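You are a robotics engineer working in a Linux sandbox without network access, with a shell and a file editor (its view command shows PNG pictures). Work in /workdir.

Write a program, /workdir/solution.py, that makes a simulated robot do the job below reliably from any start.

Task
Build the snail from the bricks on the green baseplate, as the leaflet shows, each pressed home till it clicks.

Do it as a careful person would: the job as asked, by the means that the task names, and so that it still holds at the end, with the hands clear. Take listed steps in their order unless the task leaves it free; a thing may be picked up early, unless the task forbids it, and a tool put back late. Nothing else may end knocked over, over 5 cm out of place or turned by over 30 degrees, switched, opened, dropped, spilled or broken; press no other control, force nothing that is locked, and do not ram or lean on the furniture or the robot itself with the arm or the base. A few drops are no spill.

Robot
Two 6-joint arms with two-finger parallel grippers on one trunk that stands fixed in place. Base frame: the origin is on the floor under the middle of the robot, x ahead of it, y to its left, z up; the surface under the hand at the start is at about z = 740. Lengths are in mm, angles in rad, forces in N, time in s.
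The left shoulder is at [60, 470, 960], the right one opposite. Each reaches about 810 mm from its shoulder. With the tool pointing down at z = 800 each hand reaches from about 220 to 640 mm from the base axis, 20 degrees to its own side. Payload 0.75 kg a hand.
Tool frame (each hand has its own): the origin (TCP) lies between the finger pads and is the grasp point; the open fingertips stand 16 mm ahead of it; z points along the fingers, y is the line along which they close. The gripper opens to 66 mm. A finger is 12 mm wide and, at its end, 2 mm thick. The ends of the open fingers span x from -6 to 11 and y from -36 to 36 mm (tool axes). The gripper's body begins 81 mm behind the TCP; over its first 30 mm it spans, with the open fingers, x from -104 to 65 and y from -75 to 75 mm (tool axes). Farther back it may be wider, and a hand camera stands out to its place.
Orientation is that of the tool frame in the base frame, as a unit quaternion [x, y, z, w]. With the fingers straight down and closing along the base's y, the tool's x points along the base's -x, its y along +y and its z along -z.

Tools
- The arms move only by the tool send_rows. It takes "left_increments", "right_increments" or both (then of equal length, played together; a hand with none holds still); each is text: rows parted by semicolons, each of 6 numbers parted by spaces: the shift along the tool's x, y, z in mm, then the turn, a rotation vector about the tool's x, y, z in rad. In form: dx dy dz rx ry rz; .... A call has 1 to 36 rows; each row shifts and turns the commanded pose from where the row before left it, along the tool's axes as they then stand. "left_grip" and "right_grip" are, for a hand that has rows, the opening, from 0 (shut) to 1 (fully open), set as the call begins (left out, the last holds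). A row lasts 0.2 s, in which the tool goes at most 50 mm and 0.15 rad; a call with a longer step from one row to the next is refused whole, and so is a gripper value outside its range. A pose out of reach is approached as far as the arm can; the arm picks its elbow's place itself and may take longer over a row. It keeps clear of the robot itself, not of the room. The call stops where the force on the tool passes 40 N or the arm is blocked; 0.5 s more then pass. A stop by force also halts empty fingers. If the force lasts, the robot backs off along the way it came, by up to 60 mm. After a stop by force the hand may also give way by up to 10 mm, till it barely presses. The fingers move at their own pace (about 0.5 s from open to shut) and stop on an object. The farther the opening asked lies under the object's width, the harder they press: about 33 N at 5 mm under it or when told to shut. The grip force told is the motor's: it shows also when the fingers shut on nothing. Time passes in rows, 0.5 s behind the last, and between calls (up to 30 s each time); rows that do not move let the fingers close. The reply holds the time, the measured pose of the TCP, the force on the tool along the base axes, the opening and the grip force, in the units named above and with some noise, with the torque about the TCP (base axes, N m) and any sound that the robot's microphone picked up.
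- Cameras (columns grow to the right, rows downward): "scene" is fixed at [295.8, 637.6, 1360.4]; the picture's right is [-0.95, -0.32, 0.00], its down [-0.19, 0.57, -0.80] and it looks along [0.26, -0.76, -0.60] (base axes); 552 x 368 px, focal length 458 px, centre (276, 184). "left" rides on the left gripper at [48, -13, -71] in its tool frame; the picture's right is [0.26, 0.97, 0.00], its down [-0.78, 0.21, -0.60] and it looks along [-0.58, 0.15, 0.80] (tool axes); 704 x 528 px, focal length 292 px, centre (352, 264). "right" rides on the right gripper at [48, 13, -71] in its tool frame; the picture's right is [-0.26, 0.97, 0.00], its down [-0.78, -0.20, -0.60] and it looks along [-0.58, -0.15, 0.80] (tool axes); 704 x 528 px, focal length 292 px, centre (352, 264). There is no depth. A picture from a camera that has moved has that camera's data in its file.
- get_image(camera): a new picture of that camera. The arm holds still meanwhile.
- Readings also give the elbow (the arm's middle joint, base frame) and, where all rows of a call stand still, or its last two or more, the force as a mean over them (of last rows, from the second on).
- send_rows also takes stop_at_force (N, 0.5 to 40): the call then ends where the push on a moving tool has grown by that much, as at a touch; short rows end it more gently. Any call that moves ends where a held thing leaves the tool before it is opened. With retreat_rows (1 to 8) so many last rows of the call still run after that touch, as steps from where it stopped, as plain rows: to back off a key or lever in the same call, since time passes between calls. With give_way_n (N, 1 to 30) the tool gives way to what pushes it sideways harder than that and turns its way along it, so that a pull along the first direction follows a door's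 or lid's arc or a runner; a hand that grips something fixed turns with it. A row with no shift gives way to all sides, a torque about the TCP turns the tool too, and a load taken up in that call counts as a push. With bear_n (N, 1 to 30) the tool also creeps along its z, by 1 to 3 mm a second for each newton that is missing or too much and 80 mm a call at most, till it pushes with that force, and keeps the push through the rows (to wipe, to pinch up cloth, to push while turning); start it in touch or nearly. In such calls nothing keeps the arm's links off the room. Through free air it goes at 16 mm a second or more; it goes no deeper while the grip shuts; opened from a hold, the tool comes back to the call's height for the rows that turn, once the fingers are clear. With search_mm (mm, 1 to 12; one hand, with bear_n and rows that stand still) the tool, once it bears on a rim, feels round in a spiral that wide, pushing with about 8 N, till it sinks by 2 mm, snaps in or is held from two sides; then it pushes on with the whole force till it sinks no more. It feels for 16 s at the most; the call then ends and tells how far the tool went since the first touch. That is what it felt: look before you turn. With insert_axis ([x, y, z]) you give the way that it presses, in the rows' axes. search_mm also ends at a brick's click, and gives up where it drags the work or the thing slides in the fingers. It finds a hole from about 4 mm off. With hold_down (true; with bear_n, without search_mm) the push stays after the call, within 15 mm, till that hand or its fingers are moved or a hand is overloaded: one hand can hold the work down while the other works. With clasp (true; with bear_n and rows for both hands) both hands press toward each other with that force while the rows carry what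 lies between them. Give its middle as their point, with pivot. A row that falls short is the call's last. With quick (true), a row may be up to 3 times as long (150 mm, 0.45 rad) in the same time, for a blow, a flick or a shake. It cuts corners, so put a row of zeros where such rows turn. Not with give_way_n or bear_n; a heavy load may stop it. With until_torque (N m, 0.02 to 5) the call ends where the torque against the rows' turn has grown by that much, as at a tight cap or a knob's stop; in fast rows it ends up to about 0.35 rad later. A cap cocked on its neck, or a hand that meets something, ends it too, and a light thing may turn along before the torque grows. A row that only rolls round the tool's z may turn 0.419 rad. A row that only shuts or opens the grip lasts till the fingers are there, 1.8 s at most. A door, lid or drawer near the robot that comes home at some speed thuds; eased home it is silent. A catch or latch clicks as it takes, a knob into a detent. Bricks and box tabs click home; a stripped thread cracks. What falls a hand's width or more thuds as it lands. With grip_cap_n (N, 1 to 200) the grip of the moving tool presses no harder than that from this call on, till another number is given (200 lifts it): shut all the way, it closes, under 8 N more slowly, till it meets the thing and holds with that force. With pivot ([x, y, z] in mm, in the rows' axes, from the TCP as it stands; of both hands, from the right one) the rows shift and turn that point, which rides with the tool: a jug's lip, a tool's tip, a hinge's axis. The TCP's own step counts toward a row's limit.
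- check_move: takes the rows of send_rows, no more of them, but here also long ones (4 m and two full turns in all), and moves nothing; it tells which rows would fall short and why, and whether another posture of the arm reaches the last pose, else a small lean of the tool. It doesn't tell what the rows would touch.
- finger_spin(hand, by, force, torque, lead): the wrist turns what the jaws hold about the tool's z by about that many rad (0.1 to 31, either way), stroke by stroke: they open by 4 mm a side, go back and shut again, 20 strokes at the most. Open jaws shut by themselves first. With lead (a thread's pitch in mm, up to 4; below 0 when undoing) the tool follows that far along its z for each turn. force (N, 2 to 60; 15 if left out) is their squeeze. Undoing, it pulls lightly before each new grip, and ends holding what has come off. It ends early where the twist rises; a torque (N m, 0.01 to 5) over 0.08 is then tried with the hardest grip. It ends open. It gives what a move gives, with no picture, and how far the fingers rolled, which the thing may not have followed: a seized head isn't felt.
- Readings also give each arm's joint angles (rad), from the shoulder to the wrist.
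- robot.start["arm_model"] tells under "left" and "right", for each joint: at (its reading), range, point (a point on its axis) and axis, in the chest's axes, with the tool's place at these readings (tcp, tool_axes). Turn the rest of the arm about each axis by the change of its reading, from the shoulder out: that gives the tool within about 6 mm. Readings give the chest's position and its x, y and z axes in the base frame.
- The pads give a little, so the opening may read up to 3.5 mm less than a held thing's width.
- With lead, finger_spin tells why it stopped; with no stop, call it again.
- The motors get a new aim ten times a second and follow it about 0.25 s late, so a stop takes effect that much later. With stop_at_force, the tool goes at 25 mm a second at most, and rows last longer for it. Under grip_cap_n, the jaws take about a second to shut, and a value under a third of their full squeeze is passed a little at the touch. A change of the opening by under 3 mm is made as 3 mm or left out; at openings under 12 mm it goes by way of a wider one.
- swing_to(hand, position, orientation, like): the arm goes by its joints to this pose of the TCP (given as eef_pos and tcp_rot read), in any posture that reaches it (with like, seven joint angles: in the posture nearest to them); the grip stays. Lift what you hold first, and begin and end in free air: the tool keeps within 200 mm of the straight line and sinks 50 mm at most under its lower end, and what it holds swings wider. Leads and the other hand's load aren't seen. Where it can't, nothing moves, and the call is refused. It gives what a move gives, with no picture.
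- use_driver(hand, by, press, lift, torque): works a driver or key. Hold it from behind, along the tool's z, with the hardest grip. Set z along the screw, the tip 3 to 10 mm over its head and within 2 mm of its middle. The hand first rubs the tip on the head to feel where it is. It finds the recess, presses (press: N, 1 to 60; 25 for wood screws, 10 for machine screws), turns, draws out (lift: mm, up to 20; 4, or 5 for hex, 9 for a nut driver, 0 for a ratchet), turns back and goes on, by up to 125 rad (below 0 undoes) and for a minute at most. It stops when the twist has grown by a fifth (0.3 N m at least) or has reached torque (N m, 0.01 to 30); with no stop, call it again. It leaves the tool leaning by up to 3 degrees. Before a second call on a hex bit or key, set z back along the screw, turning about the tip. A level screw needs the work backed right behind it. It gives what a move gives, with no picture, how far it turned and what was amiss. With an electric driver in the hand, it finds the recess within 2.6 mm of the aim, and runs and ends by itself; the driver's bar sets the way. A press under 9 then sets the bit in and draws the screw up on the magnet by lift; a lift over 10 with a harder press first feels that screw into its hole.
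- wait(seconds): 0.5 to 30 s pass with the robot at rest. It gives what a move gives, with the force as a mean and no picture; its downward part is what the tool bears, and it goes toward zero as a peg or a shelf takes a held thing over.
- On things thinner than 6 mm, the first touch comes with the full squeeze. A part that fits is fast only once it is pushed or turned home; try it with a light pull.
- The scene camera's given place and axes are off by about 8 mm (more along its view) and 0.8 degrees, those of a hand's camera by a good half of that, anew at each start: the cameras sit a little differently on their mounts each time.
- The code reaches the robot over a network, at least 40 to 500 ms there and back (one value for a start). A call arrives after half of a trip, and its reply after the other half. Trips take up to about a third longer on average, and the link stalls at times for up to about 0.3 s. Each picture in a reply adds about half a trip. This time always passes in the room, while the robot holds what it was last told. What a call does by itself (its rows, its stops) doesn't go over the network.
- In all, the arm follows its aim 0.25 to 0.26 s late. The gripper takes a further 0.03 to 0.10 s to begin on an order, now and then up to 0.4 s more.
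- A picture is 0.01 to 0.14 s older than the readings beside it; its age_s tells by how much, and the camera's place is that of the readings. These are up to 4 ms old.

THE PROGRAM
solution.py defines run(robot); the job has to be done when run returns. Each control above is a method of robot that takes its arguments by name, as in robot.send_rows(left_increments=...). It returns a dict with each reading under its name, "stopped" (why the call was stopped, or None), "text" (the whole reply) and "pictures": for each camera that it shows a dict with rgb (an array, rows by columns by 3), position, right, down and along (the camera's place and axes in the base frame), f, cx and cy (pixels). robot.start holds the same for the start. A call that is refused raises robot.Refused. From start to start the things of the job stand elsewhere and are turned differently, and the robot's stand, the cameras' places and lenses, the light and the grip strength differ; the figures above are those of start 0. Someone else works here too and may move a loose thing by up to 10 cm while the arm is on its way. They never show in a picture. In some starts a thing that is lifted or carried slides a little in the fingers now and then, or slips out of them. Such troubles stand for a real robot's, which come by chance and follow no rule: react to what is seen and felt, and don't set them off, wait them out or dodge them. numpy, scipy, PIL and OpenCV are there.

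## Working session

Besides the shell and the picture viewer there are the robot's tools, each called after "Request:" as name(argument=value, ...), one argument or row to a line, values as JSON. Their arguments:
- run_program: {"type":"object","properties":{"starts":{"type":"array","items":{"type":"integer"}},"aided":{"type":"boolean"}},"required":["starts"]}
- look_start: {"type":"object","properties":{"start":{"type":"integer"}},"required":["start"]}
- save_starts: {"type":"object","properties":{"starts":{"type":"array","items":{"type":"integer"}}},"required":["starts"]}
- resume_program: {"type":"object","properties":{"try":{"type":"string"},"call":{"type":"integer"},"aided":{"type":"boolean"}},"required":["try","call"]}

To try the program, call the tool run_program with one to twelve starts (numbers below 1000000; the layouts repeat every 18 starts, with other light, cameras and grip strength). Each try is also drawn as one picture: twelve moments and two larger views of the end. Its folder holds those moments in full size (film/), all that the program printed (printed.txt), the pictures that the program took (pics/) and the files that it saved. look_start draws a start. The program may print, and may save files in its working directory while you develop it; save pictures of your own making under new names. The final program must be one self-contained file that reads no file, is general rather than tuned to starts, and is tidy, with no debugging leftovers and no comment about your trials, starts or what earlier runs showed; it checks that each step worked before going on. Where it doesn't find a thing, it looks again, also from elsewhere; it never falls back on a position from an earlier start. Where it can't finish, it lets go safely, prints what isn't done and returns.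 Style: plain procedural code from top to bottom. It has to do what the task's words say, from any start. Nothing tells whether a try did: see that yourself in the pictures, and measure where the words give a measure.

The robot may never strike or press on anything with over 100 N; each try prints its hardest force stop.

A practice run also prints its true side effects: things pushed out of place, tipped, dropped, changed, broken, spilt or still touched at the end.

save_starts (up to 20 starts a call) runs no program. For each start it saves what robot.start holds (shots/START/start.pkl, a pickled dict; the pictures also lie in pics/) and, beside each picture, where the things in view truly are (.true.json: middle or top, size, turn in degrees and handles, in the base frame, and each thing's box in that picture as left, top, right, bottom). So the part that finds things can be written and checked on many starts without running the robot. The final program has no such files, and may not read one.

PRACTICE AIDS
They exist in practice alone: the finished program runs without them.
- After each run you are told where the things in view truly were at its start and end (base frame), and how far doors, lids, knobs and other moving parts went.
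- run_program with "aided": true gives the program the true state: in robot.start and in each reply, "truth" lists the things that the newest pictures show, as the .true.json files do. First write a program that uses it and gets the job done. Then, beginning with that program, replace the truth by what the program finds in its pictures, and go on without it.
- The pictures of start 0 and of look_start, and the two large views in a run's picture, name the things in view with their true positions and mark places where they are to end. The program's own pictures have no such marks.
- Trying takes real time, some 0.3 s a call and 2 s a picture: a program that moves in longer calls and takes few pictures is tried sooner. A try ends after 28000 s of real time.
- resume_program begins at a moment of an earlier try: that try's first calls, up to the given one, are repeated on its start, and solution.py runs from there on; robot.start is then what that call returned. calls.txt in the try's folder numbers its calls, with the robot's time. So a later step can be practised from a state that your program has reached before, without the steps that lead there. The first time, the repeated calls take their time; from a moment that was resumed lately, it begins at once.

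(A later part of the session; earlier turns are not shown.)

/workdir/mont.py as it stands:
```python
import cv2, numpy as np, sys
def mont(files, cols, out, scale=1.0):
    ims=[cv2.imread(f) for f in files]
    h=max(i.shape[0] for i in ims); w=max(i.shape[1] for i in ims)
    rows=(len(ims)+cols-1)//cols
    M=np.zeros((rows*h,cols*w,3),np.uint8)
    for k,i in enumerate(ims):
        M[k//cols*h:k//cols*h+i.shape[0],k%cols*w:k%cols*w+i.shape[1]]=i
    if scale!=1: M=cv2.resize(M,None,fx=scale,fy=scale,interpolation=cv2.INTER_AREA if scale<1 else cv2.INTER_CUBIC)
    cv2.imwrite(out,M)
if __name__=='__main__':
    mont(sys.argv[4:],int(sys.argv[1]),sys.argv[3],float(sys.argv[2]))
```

```bash
cd /workdir; cat p3_arm.py; cat runs/037_start80/printed.txt | head -40; ls runs/037_start80/pics | wc -l;  ls runs/037_start80/pics | sed -n 1,400p | grep png | tr '\n' ' '
```

```text
# ---------------------------------------------------------------- the arms

JOINTS = [0, 1, 3, 4, 5, 6]
WAIST, SHOULDER, ELBOW, ROLL, WRIST, SPIN = range(6)


def make_arm(start, name):
    """An arm's state: its chain, joint angles as read and as aimed, and its camera's mount."""
    model, chest = start['arm_model'][name], np.array(start['chest position'])
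    at, limits, point, axis = (np.array(model[key], float)[JOINTS]
                               for key in ('at', 'range', 'point', 'axis'))
    u, _, vt = np.linalg.svd(np.array(model['tool_axes']).T)
    arm = dict(name=name, side=1 if name == 'left' else -1, at=at, limits=limits,
               point=point + chest, axis=axis / norm(axis, axis=1)[:, None],
               home=frame(u @ vt, model['tcp'] + chest), error=np.zeros(6), lag=SAG.copy(),
               way=np.zeros(6), shift=np.zeros(3), held=None, corners=None, parked=False)
    arm['hand_length'] = norm(arm['home'][:3, 3] - arm['point'][WRIST])
    take_reading(arm, start)
    arm['aim'] = arm['q'] + SAG
    mount = inv(forward(arm, arm['q'])[0]) @ camera_pose(start['pictures'][name])
    arm['given_mount'] = arm['mount'] = frame(mount[:3, :3], [48, -13 * arm['side'], -71])
    return arm


def relocate(arm, shift):
    """Move an arm's model, so that both arms agree on where things are."""
    arm['home'] = flat(*shift) @ arm['home']
    for key in ('point', 'position', 'shift'):
        arm[key] = arm[key] + shift


def forward(arm, q):
    """The tool's pose and Jacobian at these joint angles."""
    pose, axes, points = SAME, np.zeros((6, 3)), np.zeros((6, 3))
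    for j, rotation in enumerate(turn(arm['axis'] * (q - arm['at'])[:, None])):
        axes[j], points[j] = pose[:3, :3] @ arm['axis'][j], apply(pose, arm['point'][j])
        pose = pose @ frame(rotation, arm['point'][j] - rotation @ arm['point'][j])
    pose = pose @ arm['home']
    return pose, np.r_[np.cross(axes, pose[:3, 3] - points).T, axes.T]


def solve(arm, goal, q):
    """Joint angles near q that give this pose; else None."""
    for _ in range(30):
        pose, jacobian = forward(arm, q)
        miss = gap(pose, goal)
        if np.abs(miss * [1, 1, 1, 200, 200, 200]).max() < 0.01:
            return q
        step = np.linalg.lstsq(jacobian, miss, rcond=None)[0]
        q = q + step * min(1, 0.4 / np.abs(step).max())
    return None


def tool(arm):
    """Where the tool truly is, going by the calibration."""
    return forward(arm, arm['q'] + arm['error'])[0]


def outward(arm, point):
    """Direction from the shoulder to a point, as an angle about the vertical."""
    return np.arctan2(*(point[:2] - arm['point'][SHOULDER][:2])[::-1])


def stretch(arm, pose):
    """Distance from the shoulder to the wrist."""
    return norm(pose[:3, 3] - arm['hand_length'] * pose[:3, 2] - arm['point'][SHOULDER])


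def posture(arm, pose):
    """Joint readings for a pose, elbow up and away from the limits; else None."""
    if stretch(arm, pose) > 598:
        return None
    waist = outward(arm, pose[:3, 3] - arm['hand_length'] * pose[:3, 2])
    spin = wrapped(waist - yaw_of(pose) - np.pi)
    q = solve(arm, pose, np.array([waist, 0.7, 1.2, 0, 1.1, spin]))
    if q is None:
        return None
    q = wrapped(q - arm['error'])
    free = (q > arm['limits'][:, 0] + 0.04) & (q < arm['limits'][:, 1] - 0.04)
    return q if free.all() and q[WRIST] > 0.2 and abs(q[ROLL]) < 1.5 else None


def within_reach(arm, pose):
    """The pose, drawn toward the shoulder as far as is needed."""
    angle = outward(arm, pose[:3, 3])
    while stretch(arm, pose) > 592 and norm(pose[:2, 3] - arm['point'][SHOULDER][:2]) > 300:
        pose = flat(-3 * np.cos(angle), -3 * np.sin(angle), 0) @ pose
    return pose


def take_reading(arm, reply):
    name = arm['name']
    pose = frame(Rotation.from_quat(reply[name + '_tcp_rot']).as_matrix(),
                 reply[name + '_eef_pos'] + arm['shift'])
    coarse = np.array(reply[name + '_joint angles'])[JOINTS]
    fine = solve(arm, pose, coarse)
    arm.update(q=coarse if fine is None else fine, position=pose[:3, 3],
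               width=reply[name + '_gripper_width'])
    listen(reply)


def listen(reply):
    """A piece clicks as it goes home and pops as it comes off."""
    for sound in re.findall(r'\b(click|pop)\b', reply.get('text', '')):
        world['clicked'] = sound == 'click'
        world['clicks'] += 1 if world['clicked'] else -1
    note_reply(reply)


def anchor(arm):
    """Give the aim as a whole pose, since it drifts over many increments."""
    pose = forward(arm, arm['aim'])[0]
    take_reading(arm, world['robot'].swing_to(
        hand=arm['name'], position=(pose[:3, 3] - arm['shift']).tolist(),
        orientation=Rotation.from_matrix(pose[:3, :3]).as_quat().tolist(),
        like=np.insert(arm['aim'], 2, 0).tolist()))


def send(arm, aims, grip=None, rest=1):
    """Take the arm through these joint aims. Returns False if the move was stopped."""
    rows, last = [], forward(arm, arm['aim'])[0]
    for before, after in zip([arm['aim'], *aims], aims):
        step = step_of(inv(last) @ forward(arm, after)[0])
        count = int(max(norm(step[:3]) / 44, norm(step[3:]) / 0.135)) + 1
        for aim in np.linspace(before, after, count + 1)[1:]:
            pose = forward(arm, aim)[0]
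            rows.append(step_of(inv(last) @ pose))
            last = pose
    rows += [np.zeros(6)] * rest
    for first in range(0, len(rows), 36):
        text = '; '.join(' '.join('%.5f' % x for x in row) for row in rows[first:first + 36])
        order = {arm['name'] + '_increments': text}
        if grip is not None:
            order[arm['name'] + '_grip'] = min(1.0, grip / 66)
        reply = world['robot'].send_rows(**order)
        take_reading(arm, reply)
        if reply['stopped']:
            arm.update(aim=arm['q'].copy(), way=np.zeros(6))
            return False
    if len(aims):
        arm['aim'] = aims[-1].copy()
    return True


def set_grip(arm, width):
    send(arm, [], grip=width, rest=5)


def glide(arm, *goals, step=28, grip=None, touching=False):
    """Move in straight lines through the goals, leading each joint by its sag and friction."""
    start, last, way, aims = arm['q'], arm['q'], arm['way'], []
    for goal in goals:
        end = posture(arm, goal)
        if end is None:
            raise Setback('a pose is out of reach')
        here, there = forward(arm, start)[0][:3, 3], forward(arm, end)[0][:3, 3]
        change = end - start
        turning = np.abs([*change[[WAIST, ROLL, SPIN]], sum(change[[SHOULDER, ELBOW, WRIST]])]).sum()
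        count = int(max(norm(there - here) / step, turning / 0.12)) + 1
        for share in np.arange(1, count + 1) / count:
            q = start + share * change
            on_line = frame(forward(arm, q)[0][:3, :3], here + share * (there - here))
            straight = solve(arm, on_line, q)
            if straight is not None and straight[ELBOW] > 0.1 and np.abs(straight - q).max() < 0.6:
                q = straight
            moving = np.abs(q - last) > 0.001
            way, last = np.where(moving, np.sign(q - last), way), np.where(moving, q, last)
            aims.append(q + arm['lag'] + FRICTION * way)
        start = end
    arm.update(way=way, parked=False)
    if not send(arm, aims, grip):
        raise Setback('the arm was stopped')
    if not touching:
        lag = (arm['lag'] + arm['aim'] - arm['q'] - FRICTION * way) / 2
        arm['lag'] = lag.clip(SAG - 0.02, SAG + 0.02)


def swing_shoulder(arm, rise, force=0.0):
    """Raise or lower the tool by the shoulder alone, so that friction holds the other joints."""
    lever = -forward(arm, arm['q'])[1][2, SHOULDER]
    arm['way'][SHOULDER] = -1 if rise > 0 else 1
    aim = arm['aim'].copy()
    aim[SHOULDER] = ((arm['q'] + arm['lag'] + FRICTION * arm['way'])[SHOULDER]
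                     - rise / lever + force * lever / SHOULDER_STIFFNESS)
    return send(arm, np.linspace(arm['aim'], aim, 4)[1:], rest=2)


def sink(arm, height):
    """Go on straight down to a height, which is exact while the joints keep their way."""
    pose, q = tool(arm), arm['q'] + arm['error']
    lower = solve(arm, raised(pose, height - pose[2, 3]), q)
    if lower is None or not send(arm, np.linspace(arm['aim'], arm['aim'] + lower - q, 4)[1:]):
        raise Setback('the arm was stopped')


def ease_off(arm):
    """Stop pushing down, so that the hand does not drop when it opens."""
    aim = arm['aim'].copy()
    aim[SHOULDER] = min(aim[SHOULDER], (arm['q'] + arm['lag'])[SHOULDER])
    send(arm, [aim], rest=2)


def bear(arm, resting, force):
    """Push straight down by this force more than the resting aim does."""
    levers = -forward(arm, arm['q'])[1][2]
    aim = resting.copy()
    aim[SHOULDER] += force * levers[SHOULDER] / SHOULDER_STIFFNESS
    aim[ELBOW] += force * levers[ELBOW] / ELBOW_STIFFNESS
    return send(arm, np.linspace(arm['aim'], aim, 4)[1:], rest=2)


def landing_miss(arm, goal):
    """How far the tool is over the goal, and by what it would miss it if the shoulder sank."""
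    pose, jacobian = forward(arm, arm['q'] + arm['error'])
    miss = gap(pose, goal)
    return -miss[2], miss - jacobian[:, SHOULDER] / jacobian[2, SHOULDER] * miss[2]


def nudge(arm, goal, radius):
    """Inch the waist and wrist till the shoulder alone would land the tool on the goal."""
    joints = [WAIST, WRIST, SPIN]
    for count in range(24):
        height, miss = landing_miss(arm, goal)
        if norm(miss[:2]) + 0.5 * radius * abs(miss[5]) < 0.45 + 0.012 * count or height < 1:
            break
        jacobian = forward(arm, arm['q'] + arm['error'])[1][[0, 1, 5]][:, joints]
        change = np.linalg.solve(jacobian, miss[[0, 1, 5]])
        change *= np.abs(change) * [450, 200, radius] > [0.2, 0.25, 0.15]
        way = np.where(change == 0, arm['way'][joints], np.sign(change))
        aim = arm['aim'].copy()
        aim[joints] += 0.7 * change + 0.5 * FRICTION[joints] * (way - arm['way'][joints])
        arm['way'][joints] = way
        if not send(arm, [aim]):
            raise Setback('the arm was stopped')
    note('nudge', count, 'h', height, 'miss', miss[:2], np.degrees(miss[3:]))


# ---------------------------------------------------------------- the hand cameras

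def look(arm):
    """A new picture from the hand's camera, with the camera's pose."""
    reply = world['robot'].get_image(camera=arm['name'])
    listen(reply)
    picture = reply['pictures'][arm['name']]
    rotation = camera_pose(picture)[:3, :3] @ arm['given_mount'][:3, :3].T
    q = solve(arm, frame(rotation, arm['position']), arm['q'])
    if q is not None:
        arm['q'] = q
    view = dict(make_view(picture), q=arm['q'], width=arm['width'])
    note_look(arm, view)
    return placed_view(arm, view)


def placed_view(arm, view):
    """The view with the pose and the finger mask that the present calibration gives."""
    view['pose'] = forward(arm, view['q'] + arm['error'])[0] @ arm['mount']
    view['mask'] = finger_mask(view, arm['mount'], 18 if arm['mount'] is arm['given_mount'] else 3)
    return view


def calibrate(arm, sightings):
    """Fit the joints' errors and the camera's mount to the fingertips and to sightings
    (view, pose in the camera's axes, information) of the resting baseplate.

    Returns the baseplate's pose, or None if the sightings disagree.
    """
    first = sightings[0][0]['pose'] @ sightings[0][1]
    spread = np.r_[0.005, 0.012, 0.012, 0.025, 0.025, 0.08, 5, 5, 7, [0.007] * 3, 100, 100, 3, 1]
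    floor = np.diag([0.4] * 3 + [0.002] * 3) ** 2
    weights = [np.linalg.cholesky(inv(30 * inv(information) + floor)).T
               for _, _, information in sightings]

    def model(x):
        x = x * spread
        base = flat(first[0, 3] + x[12], first[1, 3] + x[13], TABLE + x[14], yaw_of(first) + x[15])
        return x[:6], moved(x[6:12]) @ arm['given_mount'], base

    def misses(x):
        error, mount, base = model(x)
        tips = project(sightings[0][0], apply(inv(mount), FINGER_CORNERS)) - arm['corners']
        return np.concatenate([x, tips.ravel()] + [
            weight @ step_of(inv(forward(arm, view['q'] + error)[0] @ mount @ local) @ base)
            for (view, local, _), weight in zip(sightings, weights)])

    result = least_squares(misses, np.zeros(16), loss='soft_l1')
    note('calibrate', arm['name'], len(sightings), 'cost', result.cost, np.degrees(result.x[:6] * spread[:6]), result.x[6:9] * spread[6:9], model(result.x)[2][:3, 3])
    if result.cost > 15 + 2.5 * len(sightings):
        return None
    arm['error'], arm['mount'], base = model(result.x)
    return base


Not built in: yellow 2x3
Not built in: red slope
Not built in: blue 2x2
Not built in: blue slope
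Not built in: blue plate
Not built in: yellow plate
Not built in: black round
Not built in: black round
294
000_left.png 000_right.png 000_scene.png 005_right.png 007_right.png 009_right.png 012_right.png 014_right.png 016_right.png 019_right.png 021_right.png 026_left.png 029_left.png 031_left.png 033_left.png 036_left.png 039_left.png 041_left.png 046_right.png 049_right.png 051_right.png 053_right.png 055_right.png 058_right.png 063_left.png 065_left.png 068_left.png 070_left.png 072_left.png 077_right.png 094_right.png 1004_right.png 1018_right.png 1033_right.png 1052_right.png 1066_right.png 1080_right.png 1095_right.png 1109_right.png 110_right.png 1123_right.png 1137_right.png 1152_right.png 122_right.png 126_right.png 135_right.png 138_right.png 143_right.png 148_right.png 161_right.png 164_right.png 166_right.png 168_right.png 170_right.png 173_right.png 175_right.png 180_left.png 182_left.png 184_left.png 186_left.png 188_left.png 193_right.png 201_right.png 205_right.png 208_right.png 212_right.png 227_right.png 230_right.png 247_right.png 256_right.png 259_right.png 265_right.png 269_right.png 284_right.png 287_right.png 296_right.png 299_right.png 306_right.png 311_right.png 321_right.png 325_left.png 342_right.png 362_right.png 370_right.png 373_right.png 377_right.png 381_right.png 392_right.png 396_left.png 412_right.png 420_right.png 423_right.png 433_right.png 435_right.png 438_right.png 440_right.png 442_right.png 445_right.png 449_right.png 464_right.png 467_right.png 475_right.png 478_right.png 482_right.png 486_right.png 500_right.png 503_right.png 516_right.png 520_right.png 523_right.png 527_right.png 536_right.png 539_right.png 547_right.png 551_right.png 555_right.png 559_right.png 569_right.png 572_right.png 587_right.png 601_right.png 616_right.png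 630_right.png 645_right.png 664_right.png 679_right.png 693_right.png 707_right.png 722_right.png 736_right.png 750_right.png 765_right.png 779_right.png 794_right.png 808_right.png 822_right.png 842_right.png 861_right.png 875_right.png 890_right.png 904_right.png 918_right.png 933_right.png 947_right.png 961_right.png 976_right.png 990_right.png 
```

```bash
cd /workdir; P=runs/037_start80/pics; python mont.py 3 0.75 v/m80.png $P/559_right.png $P/569_right.png $P/572_right.png $P/587_right.png $P/601_right.png $P/616_right.png $P/630_right.png $P/645_right.png $P/664_right.png; sed -n 555,670p runs/037_start80/calls.txt | cut -c1-170
```

```text
555 895.9 s get_image
556 897.4 s send_rows
557 899.0 s send_rows
558 900.4 s send_rows
559 902.1 s send_rows
560 903.7 s send_rows
561 905.6 s send_rows
562 907.8 s send_rows
563 909.1 s send_rows
564 910.3 s send_rows
565 912.1 s send_rows
566 913.7 s send_rows
567 916.4 s send_rows
568 917.2 s swing_to
569 917.3 s get_image
570 919.0 s send_rows
571 920.6 s send_rows
572 922.0 s send_rows
573 923.8 s send_rows
574 925.3 s send_rows
575 927.1 s send_rows
576 929.4 s send_rows
577 930.8 s send_rows
578 932.0 s send_rows
579 933.8 s send_rows
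580 935.3 s send_rows
581 938.2 s send_rows
582 939.0 s swing_to
583 939.1 s get_image
584 940.6 s send_rows
585 942.2 s send_rows
586 943.6 s send_rows
587 945.3 s send_rows
588 946.9 s send_rows
589 948.7 s send_rows
590 950.9 s send_rows
591 952.2 s send_rows
592 953.4 s send_rows
593 955.6 s send_rows
594 957.2 s send_rows
595 960.0 s send_rows
596 960.8 s swing_to
597 960.8 s get_image
598 962.3 s send_rows
599 963.9 s send_rows
600 965.3 s send_rows
601 966.7 s send_rows
602 967.5 s swing_to
603 968.4 s send_rows
604 970.0 s send_rows
605 971.4 s send_rows
606 973.2 s send_rows
607 974.8 s send_rows
608 976.5 s send_rows
609 978.7 s send_rows
610 980.1 s send_rows
611 981.3 s send_rows
612 983.5 s send_rows
613 985.0 s send_rows
614 987.7 s send_rows
615 988.5 s swing_to
616 988.6 s get_image
617 990.1 s send_rows
618 991.7 s send_rows
619 993.0 s send_rows
620 994.8 s send_rows
621 996.4 s send_rows
622 998.2 s send_rows
623 1000.4 s send_rows
624 1001.7 s send_rows
625 1003.1 s send_rows
626 1005.1 s send_rows
627 1006.7 s send_rows
628 1009.3 s send_rows
629 1010.1 s swing_to
630 1010.2 s get_image
631 1011.7 s send_rows
632 1013.2 s send_rows
633 1014.6 s send_rows
634 1016.4 s send_rows
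635 1018.0 s send_rows
636 1019.8 s send_rows
637 1021.9 s send_rows
638 1023.3 s send_rows
639 1024.5 s send_rows
640 1026.3 s send_rows
641 1027.8 s send_rows
642 1030.5 s send_rows
643 1031.3 s swing_to
644 1031.4 s get_image
645 1032.9 s send_rows
646 1034.5 s send_rows
647 1035.8 s send_rows
648 1037.6 s send_rows
649 1039.3 s send_rows
650 1041.1 s send_rows
651 1043.3 s send_rows
652 1044.7 s send_rows
653 1045.9 s send_rows
654 1048.0 s send_rows
655 1049.6 s send_rows
656 1052.3 s send_rows
657 1053.1 s swing_to
658 1053.2 s get_image
659 1054.6 s send_rows
660 1056.2 s send_rows
661 1057.6 s send_rows
662 1059.4 s send_rows
663 1061.0 s send_rows
664 1062.7 s send_rows
665 1064.9 s send_rows
666 1066.3 s send_rows
667 1067.5 s send_rows
668 1069.7 s send_rows
669 1071.3 s send_rows
670 1074.0 s send_rows
```

View /workdir/v/m80.png

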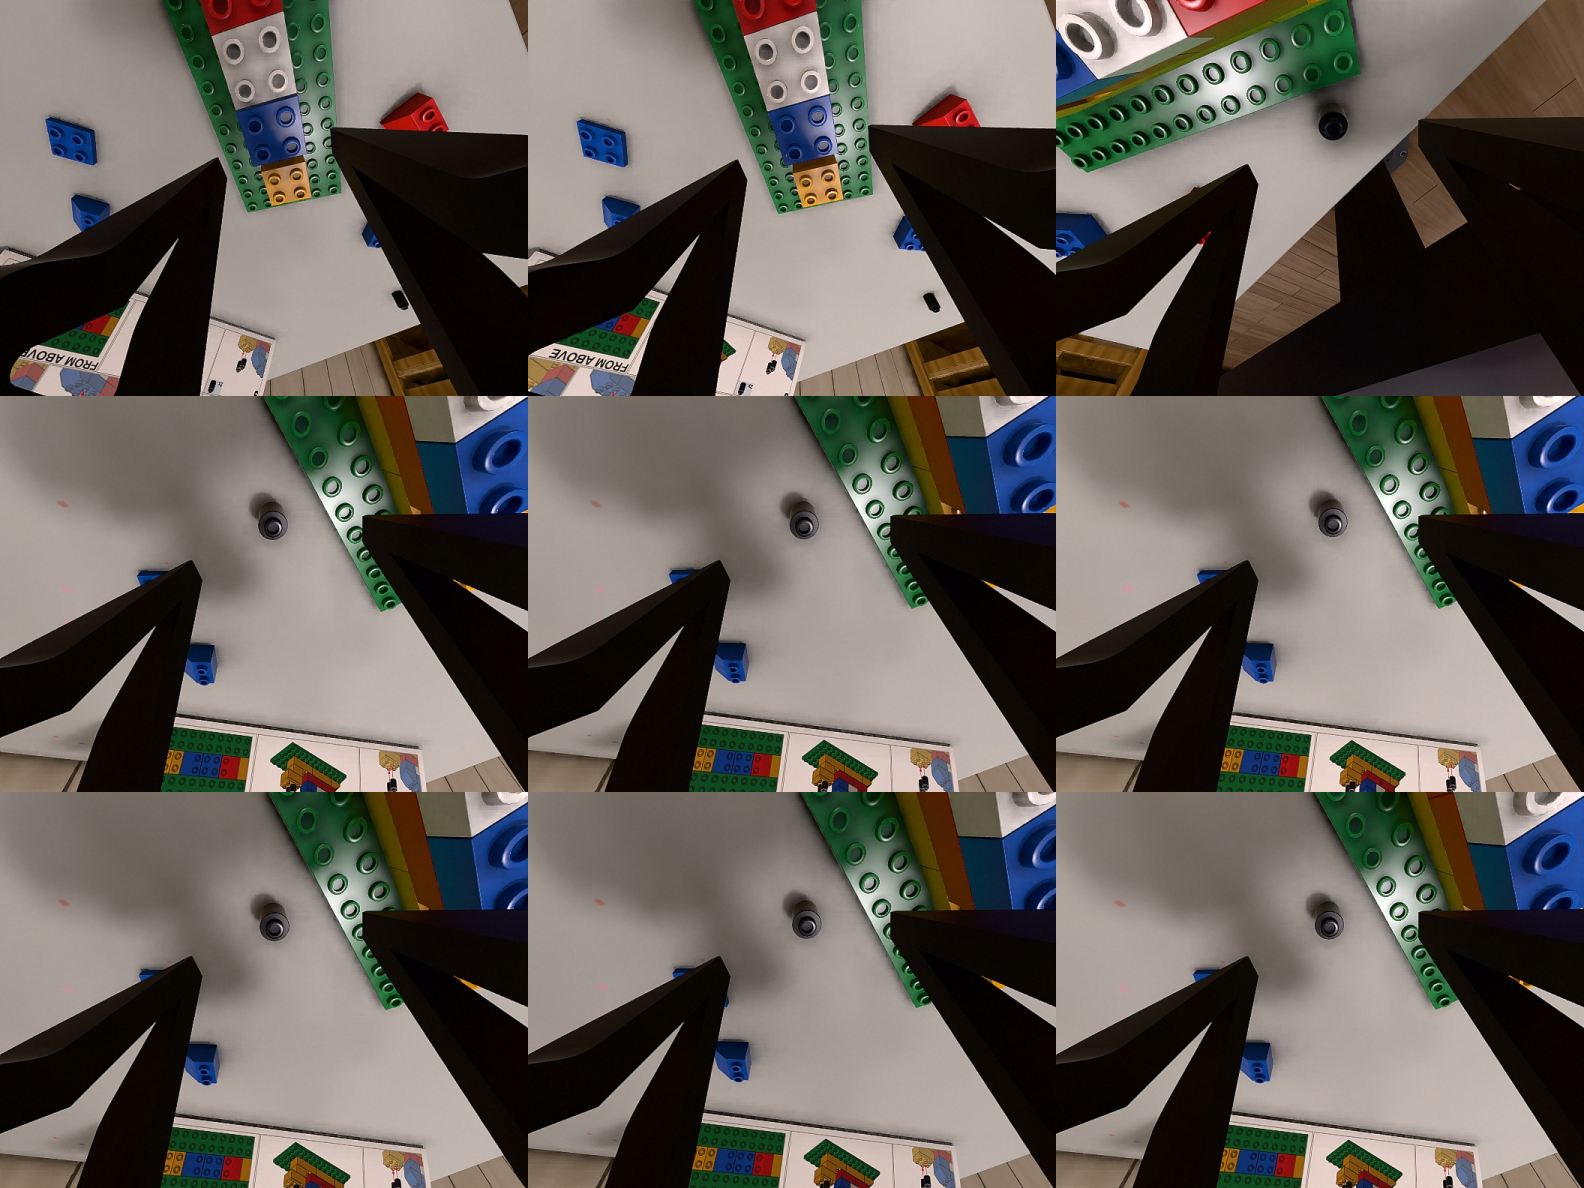

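```bash
cd /workdir; ls runs/037_start80/film; P=runs/037_start80/pics; python mont.py 3 0.75 v/m80.png $P/077_right.png $P/094_right.png $P/110_right.png $P/122_right.png $P/126_right.png $P/135_right.png $P/161_right.png $P/164_right.png $P/166_right.png
```

```text
00_0s.png
01_64s.png
02_152s.png
03_212s.png
04_293s.png
05_412s.png
06_630s.png
07_862s.png
08_1063s.png
09_1243s.png
10_1531s.png
11_1741s.png
```

View /workdir/v/m80.png

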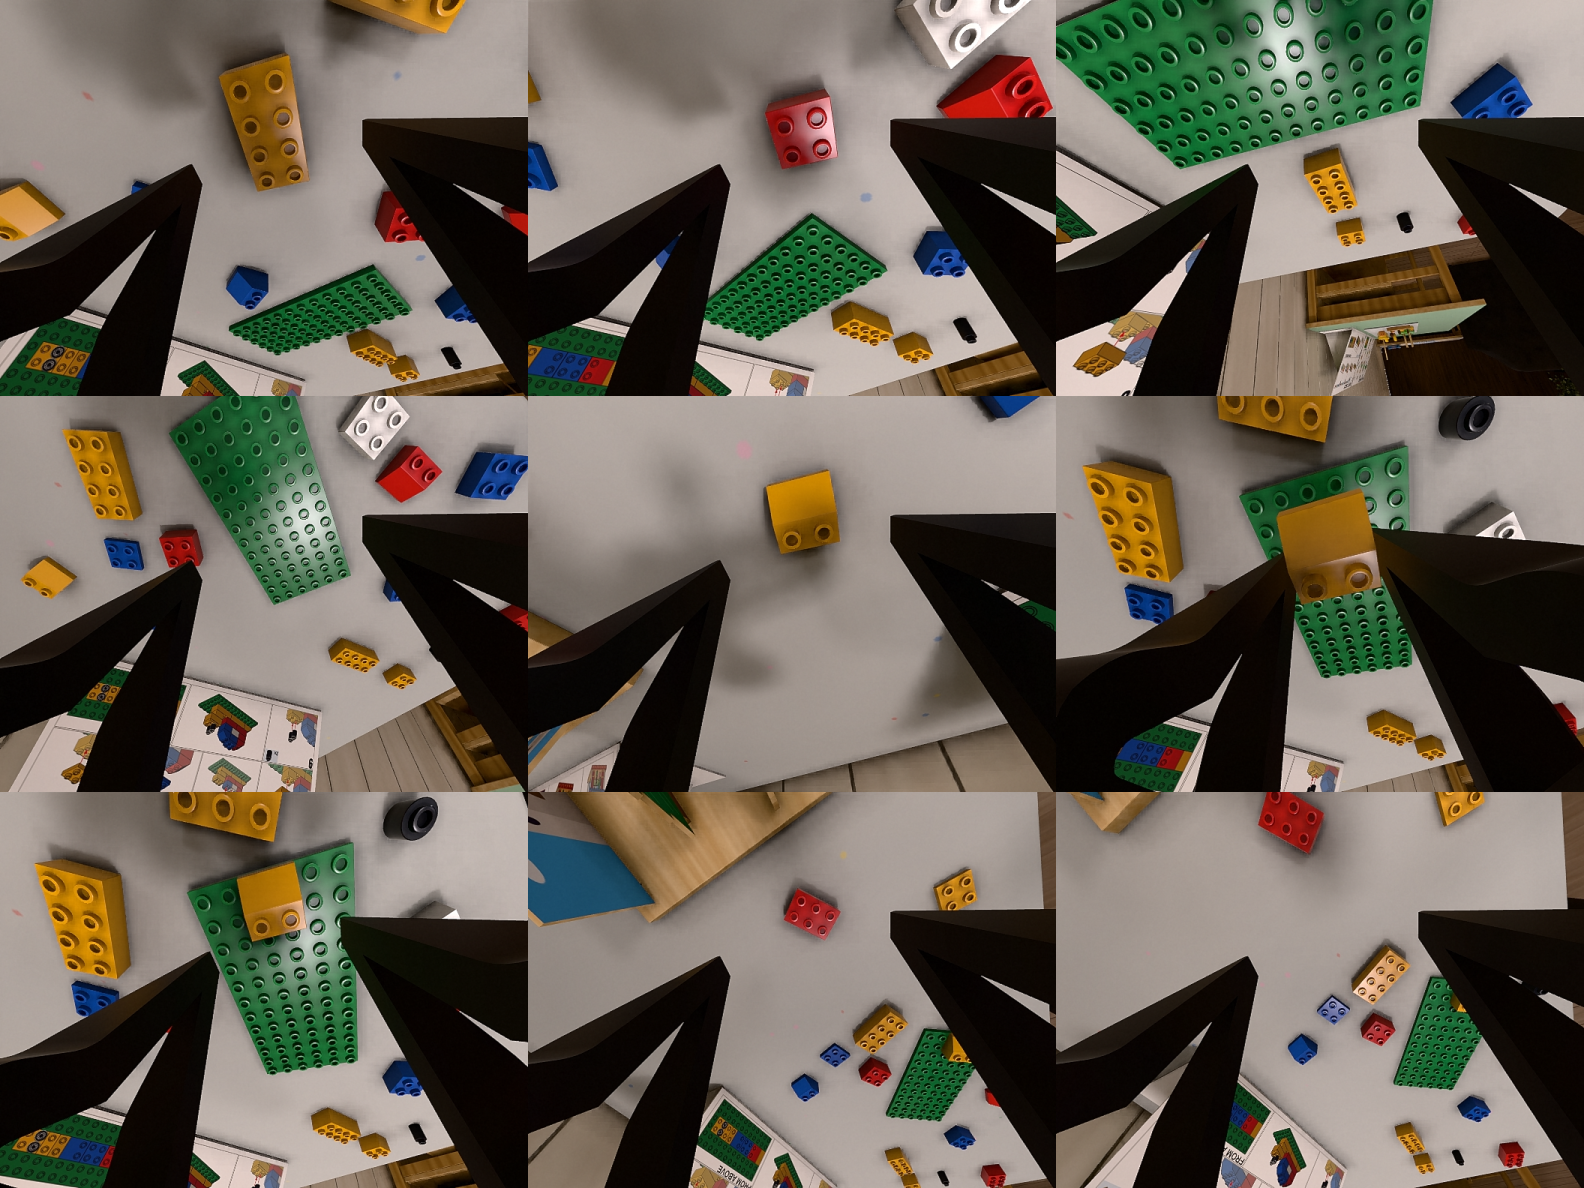

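View /workdir/runs/037_start80/film.png

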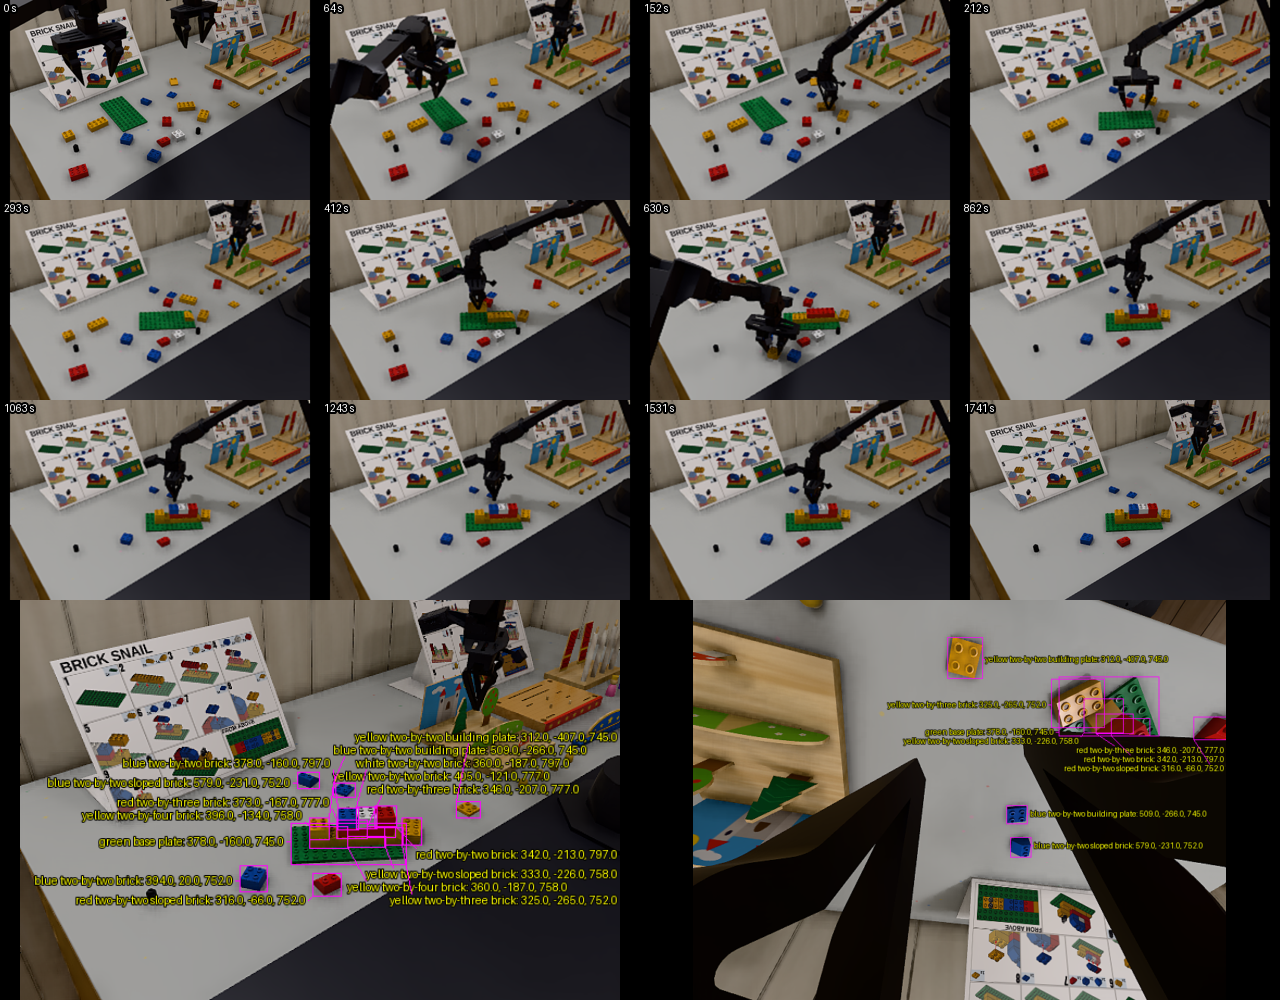

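```bash
cd /workdir; cat runs/037_start72/printed.txt; ls runs/037_start72/film; ls runs/037_start72/pics | grep png | sort -n | tr '\n' ' '; grep -c . runs/037_start72/calls.txt
```

```text
Not built in: black round
00_0s.png
01_97s.png
02_157s.png
03_252s.png
04_388s.png
05_602s.png
06_975s.png
07_1210s.png
08_1489s.png
09_1837s.png
10_2261s.png
11_2705s.png
000_left.png 000_right.png 000_scene.png 005_right.png 007_right.png 009_right.png 011_right.png 014_right.png 016_right.png 019_right.png 021_right.png 026_left.png 029_left.png 031_left.png 033_left.png 036_left.png 039_left.png 041_left.png 046_right.png 064_right.png 081_right.png 097_right.png 109_right.png 113_right.png 129_right.png 138_right.png 141_right.png 151_right.png 153_right.png 160_right.png 162_right.png 169_right.png 171_right.png 182_right.png 184_right.png 196_right.png 199_right.png 201_right.png 205_right.png 219_right.png 222_right.png 231_right.png 234_right.png 238_right.png 243_right.png 257_right.png 260_right.png 275_right.png 284_right.png 287_right.png 302_right.png 304_right.png 307_right.png 317_right.png 321_right.png 335_right.png 338_right.png 352_right.png 355_right.png 368_right.png 371_right.png 375_right.png 379_right.png 391_right.png 396_left.png 412_right.png 420_right.png 423_right.png 427_right.png 431_right.png 441_right.png 445_left.png 461_right.png 469_right.png 472_right.png 476_right.png 478_right.png 480_right.png 485_right.png 489_right.png 499_right.png 502_right.png 511_right.png 514_right.png 519_right.png 521_right.png 525_right.png 527_right.png 531_right.png 533_right.png 536_right.png 541_right.png 556_right.png 559_right.png 573_right.png 576_right.png 579_right.png 583_right.png 594_right.png 598_left.png 614_right.png 622_right.png 625_right.png 629_right.png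 634_right.png 644_right.png 647_right.png 662_right.png 670_right.png 673_right.png 682_right.png 686_right.png 695_right.png 700_left.png 715_right.png 724_right.png 727_right.png 731_right.png 735_right.png 739_right.png 741_right.png 744_right.png 746_right.png 748_right.png 750_right.png 752_right.png 754_right.png 759_left.png 761_left.png 763_left.png 765_left.png 767_left.png 771_right.png 779_right.png 781_right.png 784_right.png 793_right.png 795_right.png 798_right.png 812_right.png 815_right.png 830_right.png 834_right.png 842_right.png 845_right.png 847_right.png 851_right.png 861_right.png 865_left.png 881_right.png 889_right.png 892_right.png 895_right.png 899_right.png 909_right.png 912_right.png 927_right.png 940_right.png 943_right.png 946_right.png 950_right.png 962_right.png 965_right.png 973_right.png 977_right.png 980_right.png 982_right.png 991_right.png 993_right.png 997_right.png 999_right.png 1003_right.png 1007_right.png 1018_right.png 1021_right.png 1029_right.png 1032_right.png 1035_right.png 1039_right.png 1050_right.png 1053_right.png 1055_right.png 1057_right.png 1059_right.png 1061_right.png 1063_right.png 1067_left.png 1069_left.png 1071_left.png 1073_left.png 1075_left.png 1079_right.png 1081_right.png 1083_right.png 1085_right.png 1087_right.png 1089_right.png 1093_left.png 1095_left.png 1097_left.png 1099_left.png 1101_left.png 1106_right.png 1108_right.png 1110_right.png 1112_right.png 1114_right.png 1116_right.png 1120_left.png 1122_left.png 1124_left.png 1126_left.png 1128_left.png 1132_right.png 1134_right.png 1136_right.png 1138_right.png 1140_right.png 1142_right.png 1146_left.png 1148_left.png 1150_left.png 1152_left.png 1154_left.png 1157_left.png 1173_right.png 1181_right.png 1184_right.png 1188_right.png 1190_right.png 1192_right.png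 1193_right.png 1198_right.png 1203_right.png 1205_right.png 1207_right.png 1208_right.png 1211_right.png 1216_right.png 1218_right.png 1219_right.png 1223_right.png 1228_right.png 1230_right.png 1232_right.png 1233_right.png 1243_right.png 1245_right.png 1247_right.png 1248_right.png 1253_right.png 1260_right.png 1263_right.png 1265_right.png 1267_right.png 1269_right.png 1271_right.png 1273_right.png 1277_left.png 1279_left.png 1281_left.png 1283_left.png 1285_left.png 1289_right.png 1291_right.png 1293_right.png 1295_right.png 1297_right.png 1299_right.png 1303_left.png 1305_left.png 1307_left.png 1309_left.png 1311_left.png 1316_right.png 1318_right.png 1320_right.png 1322_right.png 1324_right.png 1326_right.png 1330_left.png 1332_left.png 1334_left.png 1336_left.png 1338_left.png 1342_right.png 1344_right.png 1346_right.png 1348_right.png 1350_right.png 1352_right.png 1356_left.png 1358_left.png 1360_left.png 1362_left.png 1364_left.png 1368_left.png 1371_right.png 1374_right.png 1376_right.png 1378_right.png 1380_right.png 1383_right.png 1385_right.png 1389_left.png 1391_left.png 1393_left.png 1395_left.png 1397_left.png 1401_left.png 1404_right.png 1407_right.png 1409_right.png 1411_right.png 1413_right.png 1415_right.png 1417_right.png 1421_left.png 1423_left.png 1425_left.png 1427_left.png 1429_left.png 1433_left.png 1436_right.png 1439_right.png 1442_right.png 1444_right.png 1446_right.png 1448_right.png 1450_right.png 1454_left.png 1456_left.png 1458_left.png 1460_left.png 1462_left.png 1466_left.png 1469_right.png 1472_right.png 1474_right.png 1476_right.png 1478_right.png 1480_right.png 1482_right.png 1486_left.png 1488_left.png 1490_left.png 1492_left.png 1494_left.png 1498_left.png 1501_right.png 1505_right.png 1507_right.png 1509_right.png 1511_right.png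 1513_right.png 1515_right.png 1519_left.png 1521_left.png 1523_left.png 1525_left.png 1527_left.png 1531_left.png 1534_right.png 1537_right.png 1539_right.png 1541_right.png 1543_right.png 1545_right.png 1547_right.png 1551_left.png 1553_left.png 1555_left.png 1557_left.png 1559_left.png 1563_left.png 1566_right.png 1569_right.png 1571_right.png 1573_right.png 1576_right.png 1578_right.png 1580_right.png 1584_left.png 1586_left.png 1588_left.png 1590_left.png 1592_left.png 1596_left.png 1599_right.png 1602_right.png 1604_right.png 1606_right.png 1608_right.png 1610_right.png 1612_right.png 1616_left.png 1618_left.png 1620_left.png 1622_left.png 1624_left.png 1628_left.png 1631_right.png 1634_right.png 1636_right.png 1638_right.png 1640_right.png 1642_right.png 1644_right.png 1649_left.png 1651_left.png 1653_left.png 1655_left.png 1657_left.png 1661_left.png 1664_right.png 1667_right.png 1669_right.png 1671_right.png 1673_right.png 1675_right.png 1677_right.png 1681_left.png 1683_left.png 1685_left.png 1687_left.png 1689_left.png 1693_left.png 1696_right.png 1699_right.png 1701_right.png 1703_right.png 1705_right.png 1707_right.png 1709_right.png 1713_left.png 1715_left.png 1717_left.png 1719_left.png 1721_left.png 1725_left.png 1729_right.png 1732_right.png 1734_right.png 1736_right.png 1738_right.png 1740_right.png 1742_right.png 1746_left.png 1748_left.png 1750_left.png 1752_left.png 1754_left.png 1689
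```

View /workdir/runs/037_start72/film.png

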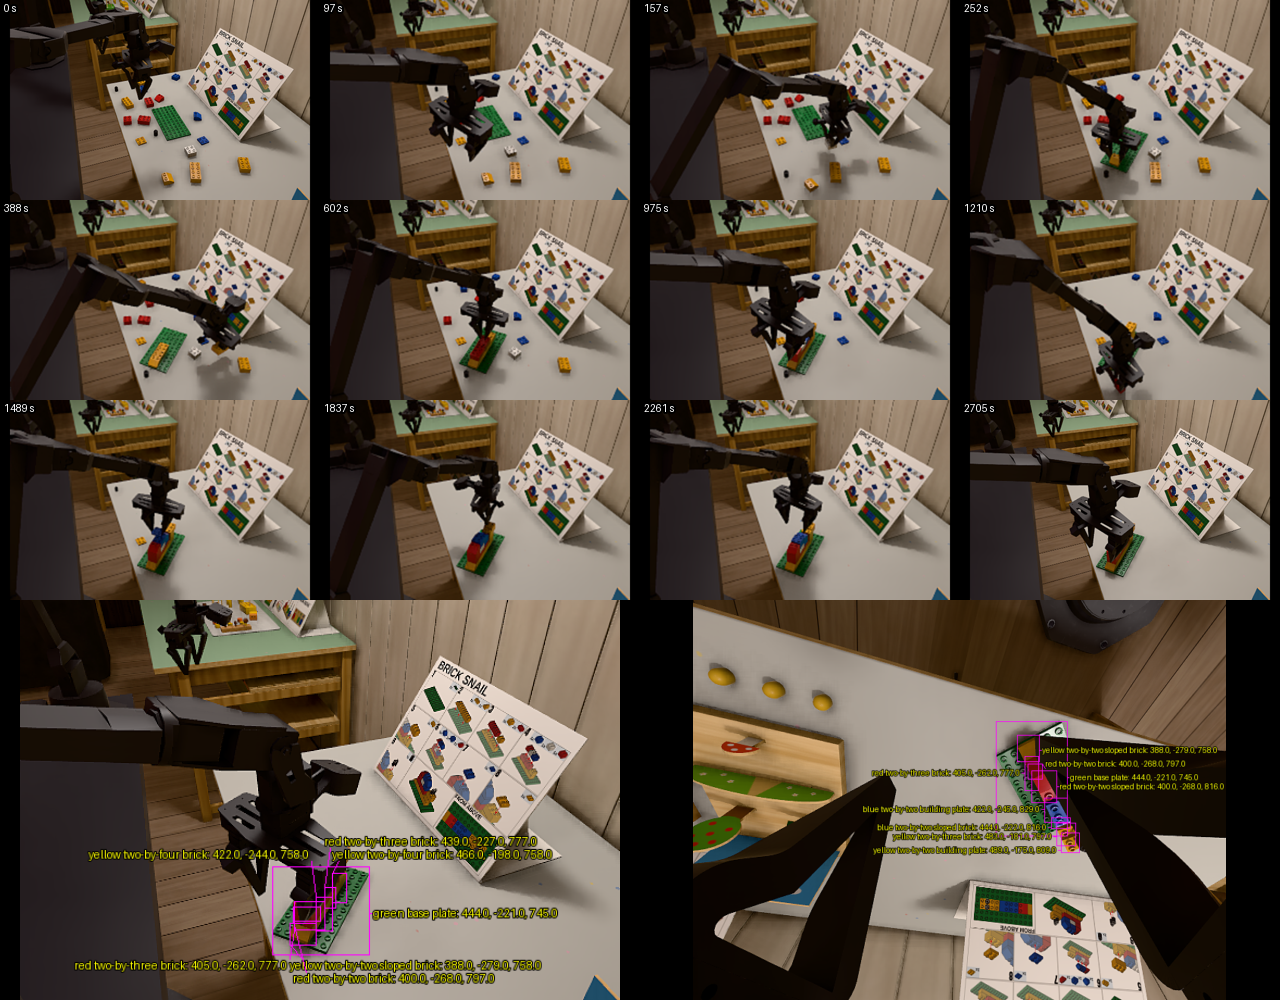

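```bash
cd /workdir; P=runs/037_start72/pics; python mont.py 4 0.62 v/m72.png $P/1157_left.png $P/1173_right.png $P/1181_right.png $P/1184_right.png $P/1188_right.png $P/1190_right.png $P/1192_right.png $P/1193_right.png $P/1198_right.png $P/1203_right.png $P/1205_right.png $P/1207_right.png $P/1208_right.png $P/1211_right.png $P/1216_right.png $P/1218_right.png;  python mont.py 4 0.62 v/m72b.png $P/1219_right.png $P/1223_right.png $P/1228_right.png $P/1230_right.png $P/1232_right.png $P/1233_right.png $P/1243_right.png $P/1245_right.png $P/1247_right.png $P/1248_right.png $P/1253_right.png $P/1260_right.png $P/1263_right.png $P/1265_right.png $P/1267_right.png $P/1269_right.png
```

```text
(no output)
```

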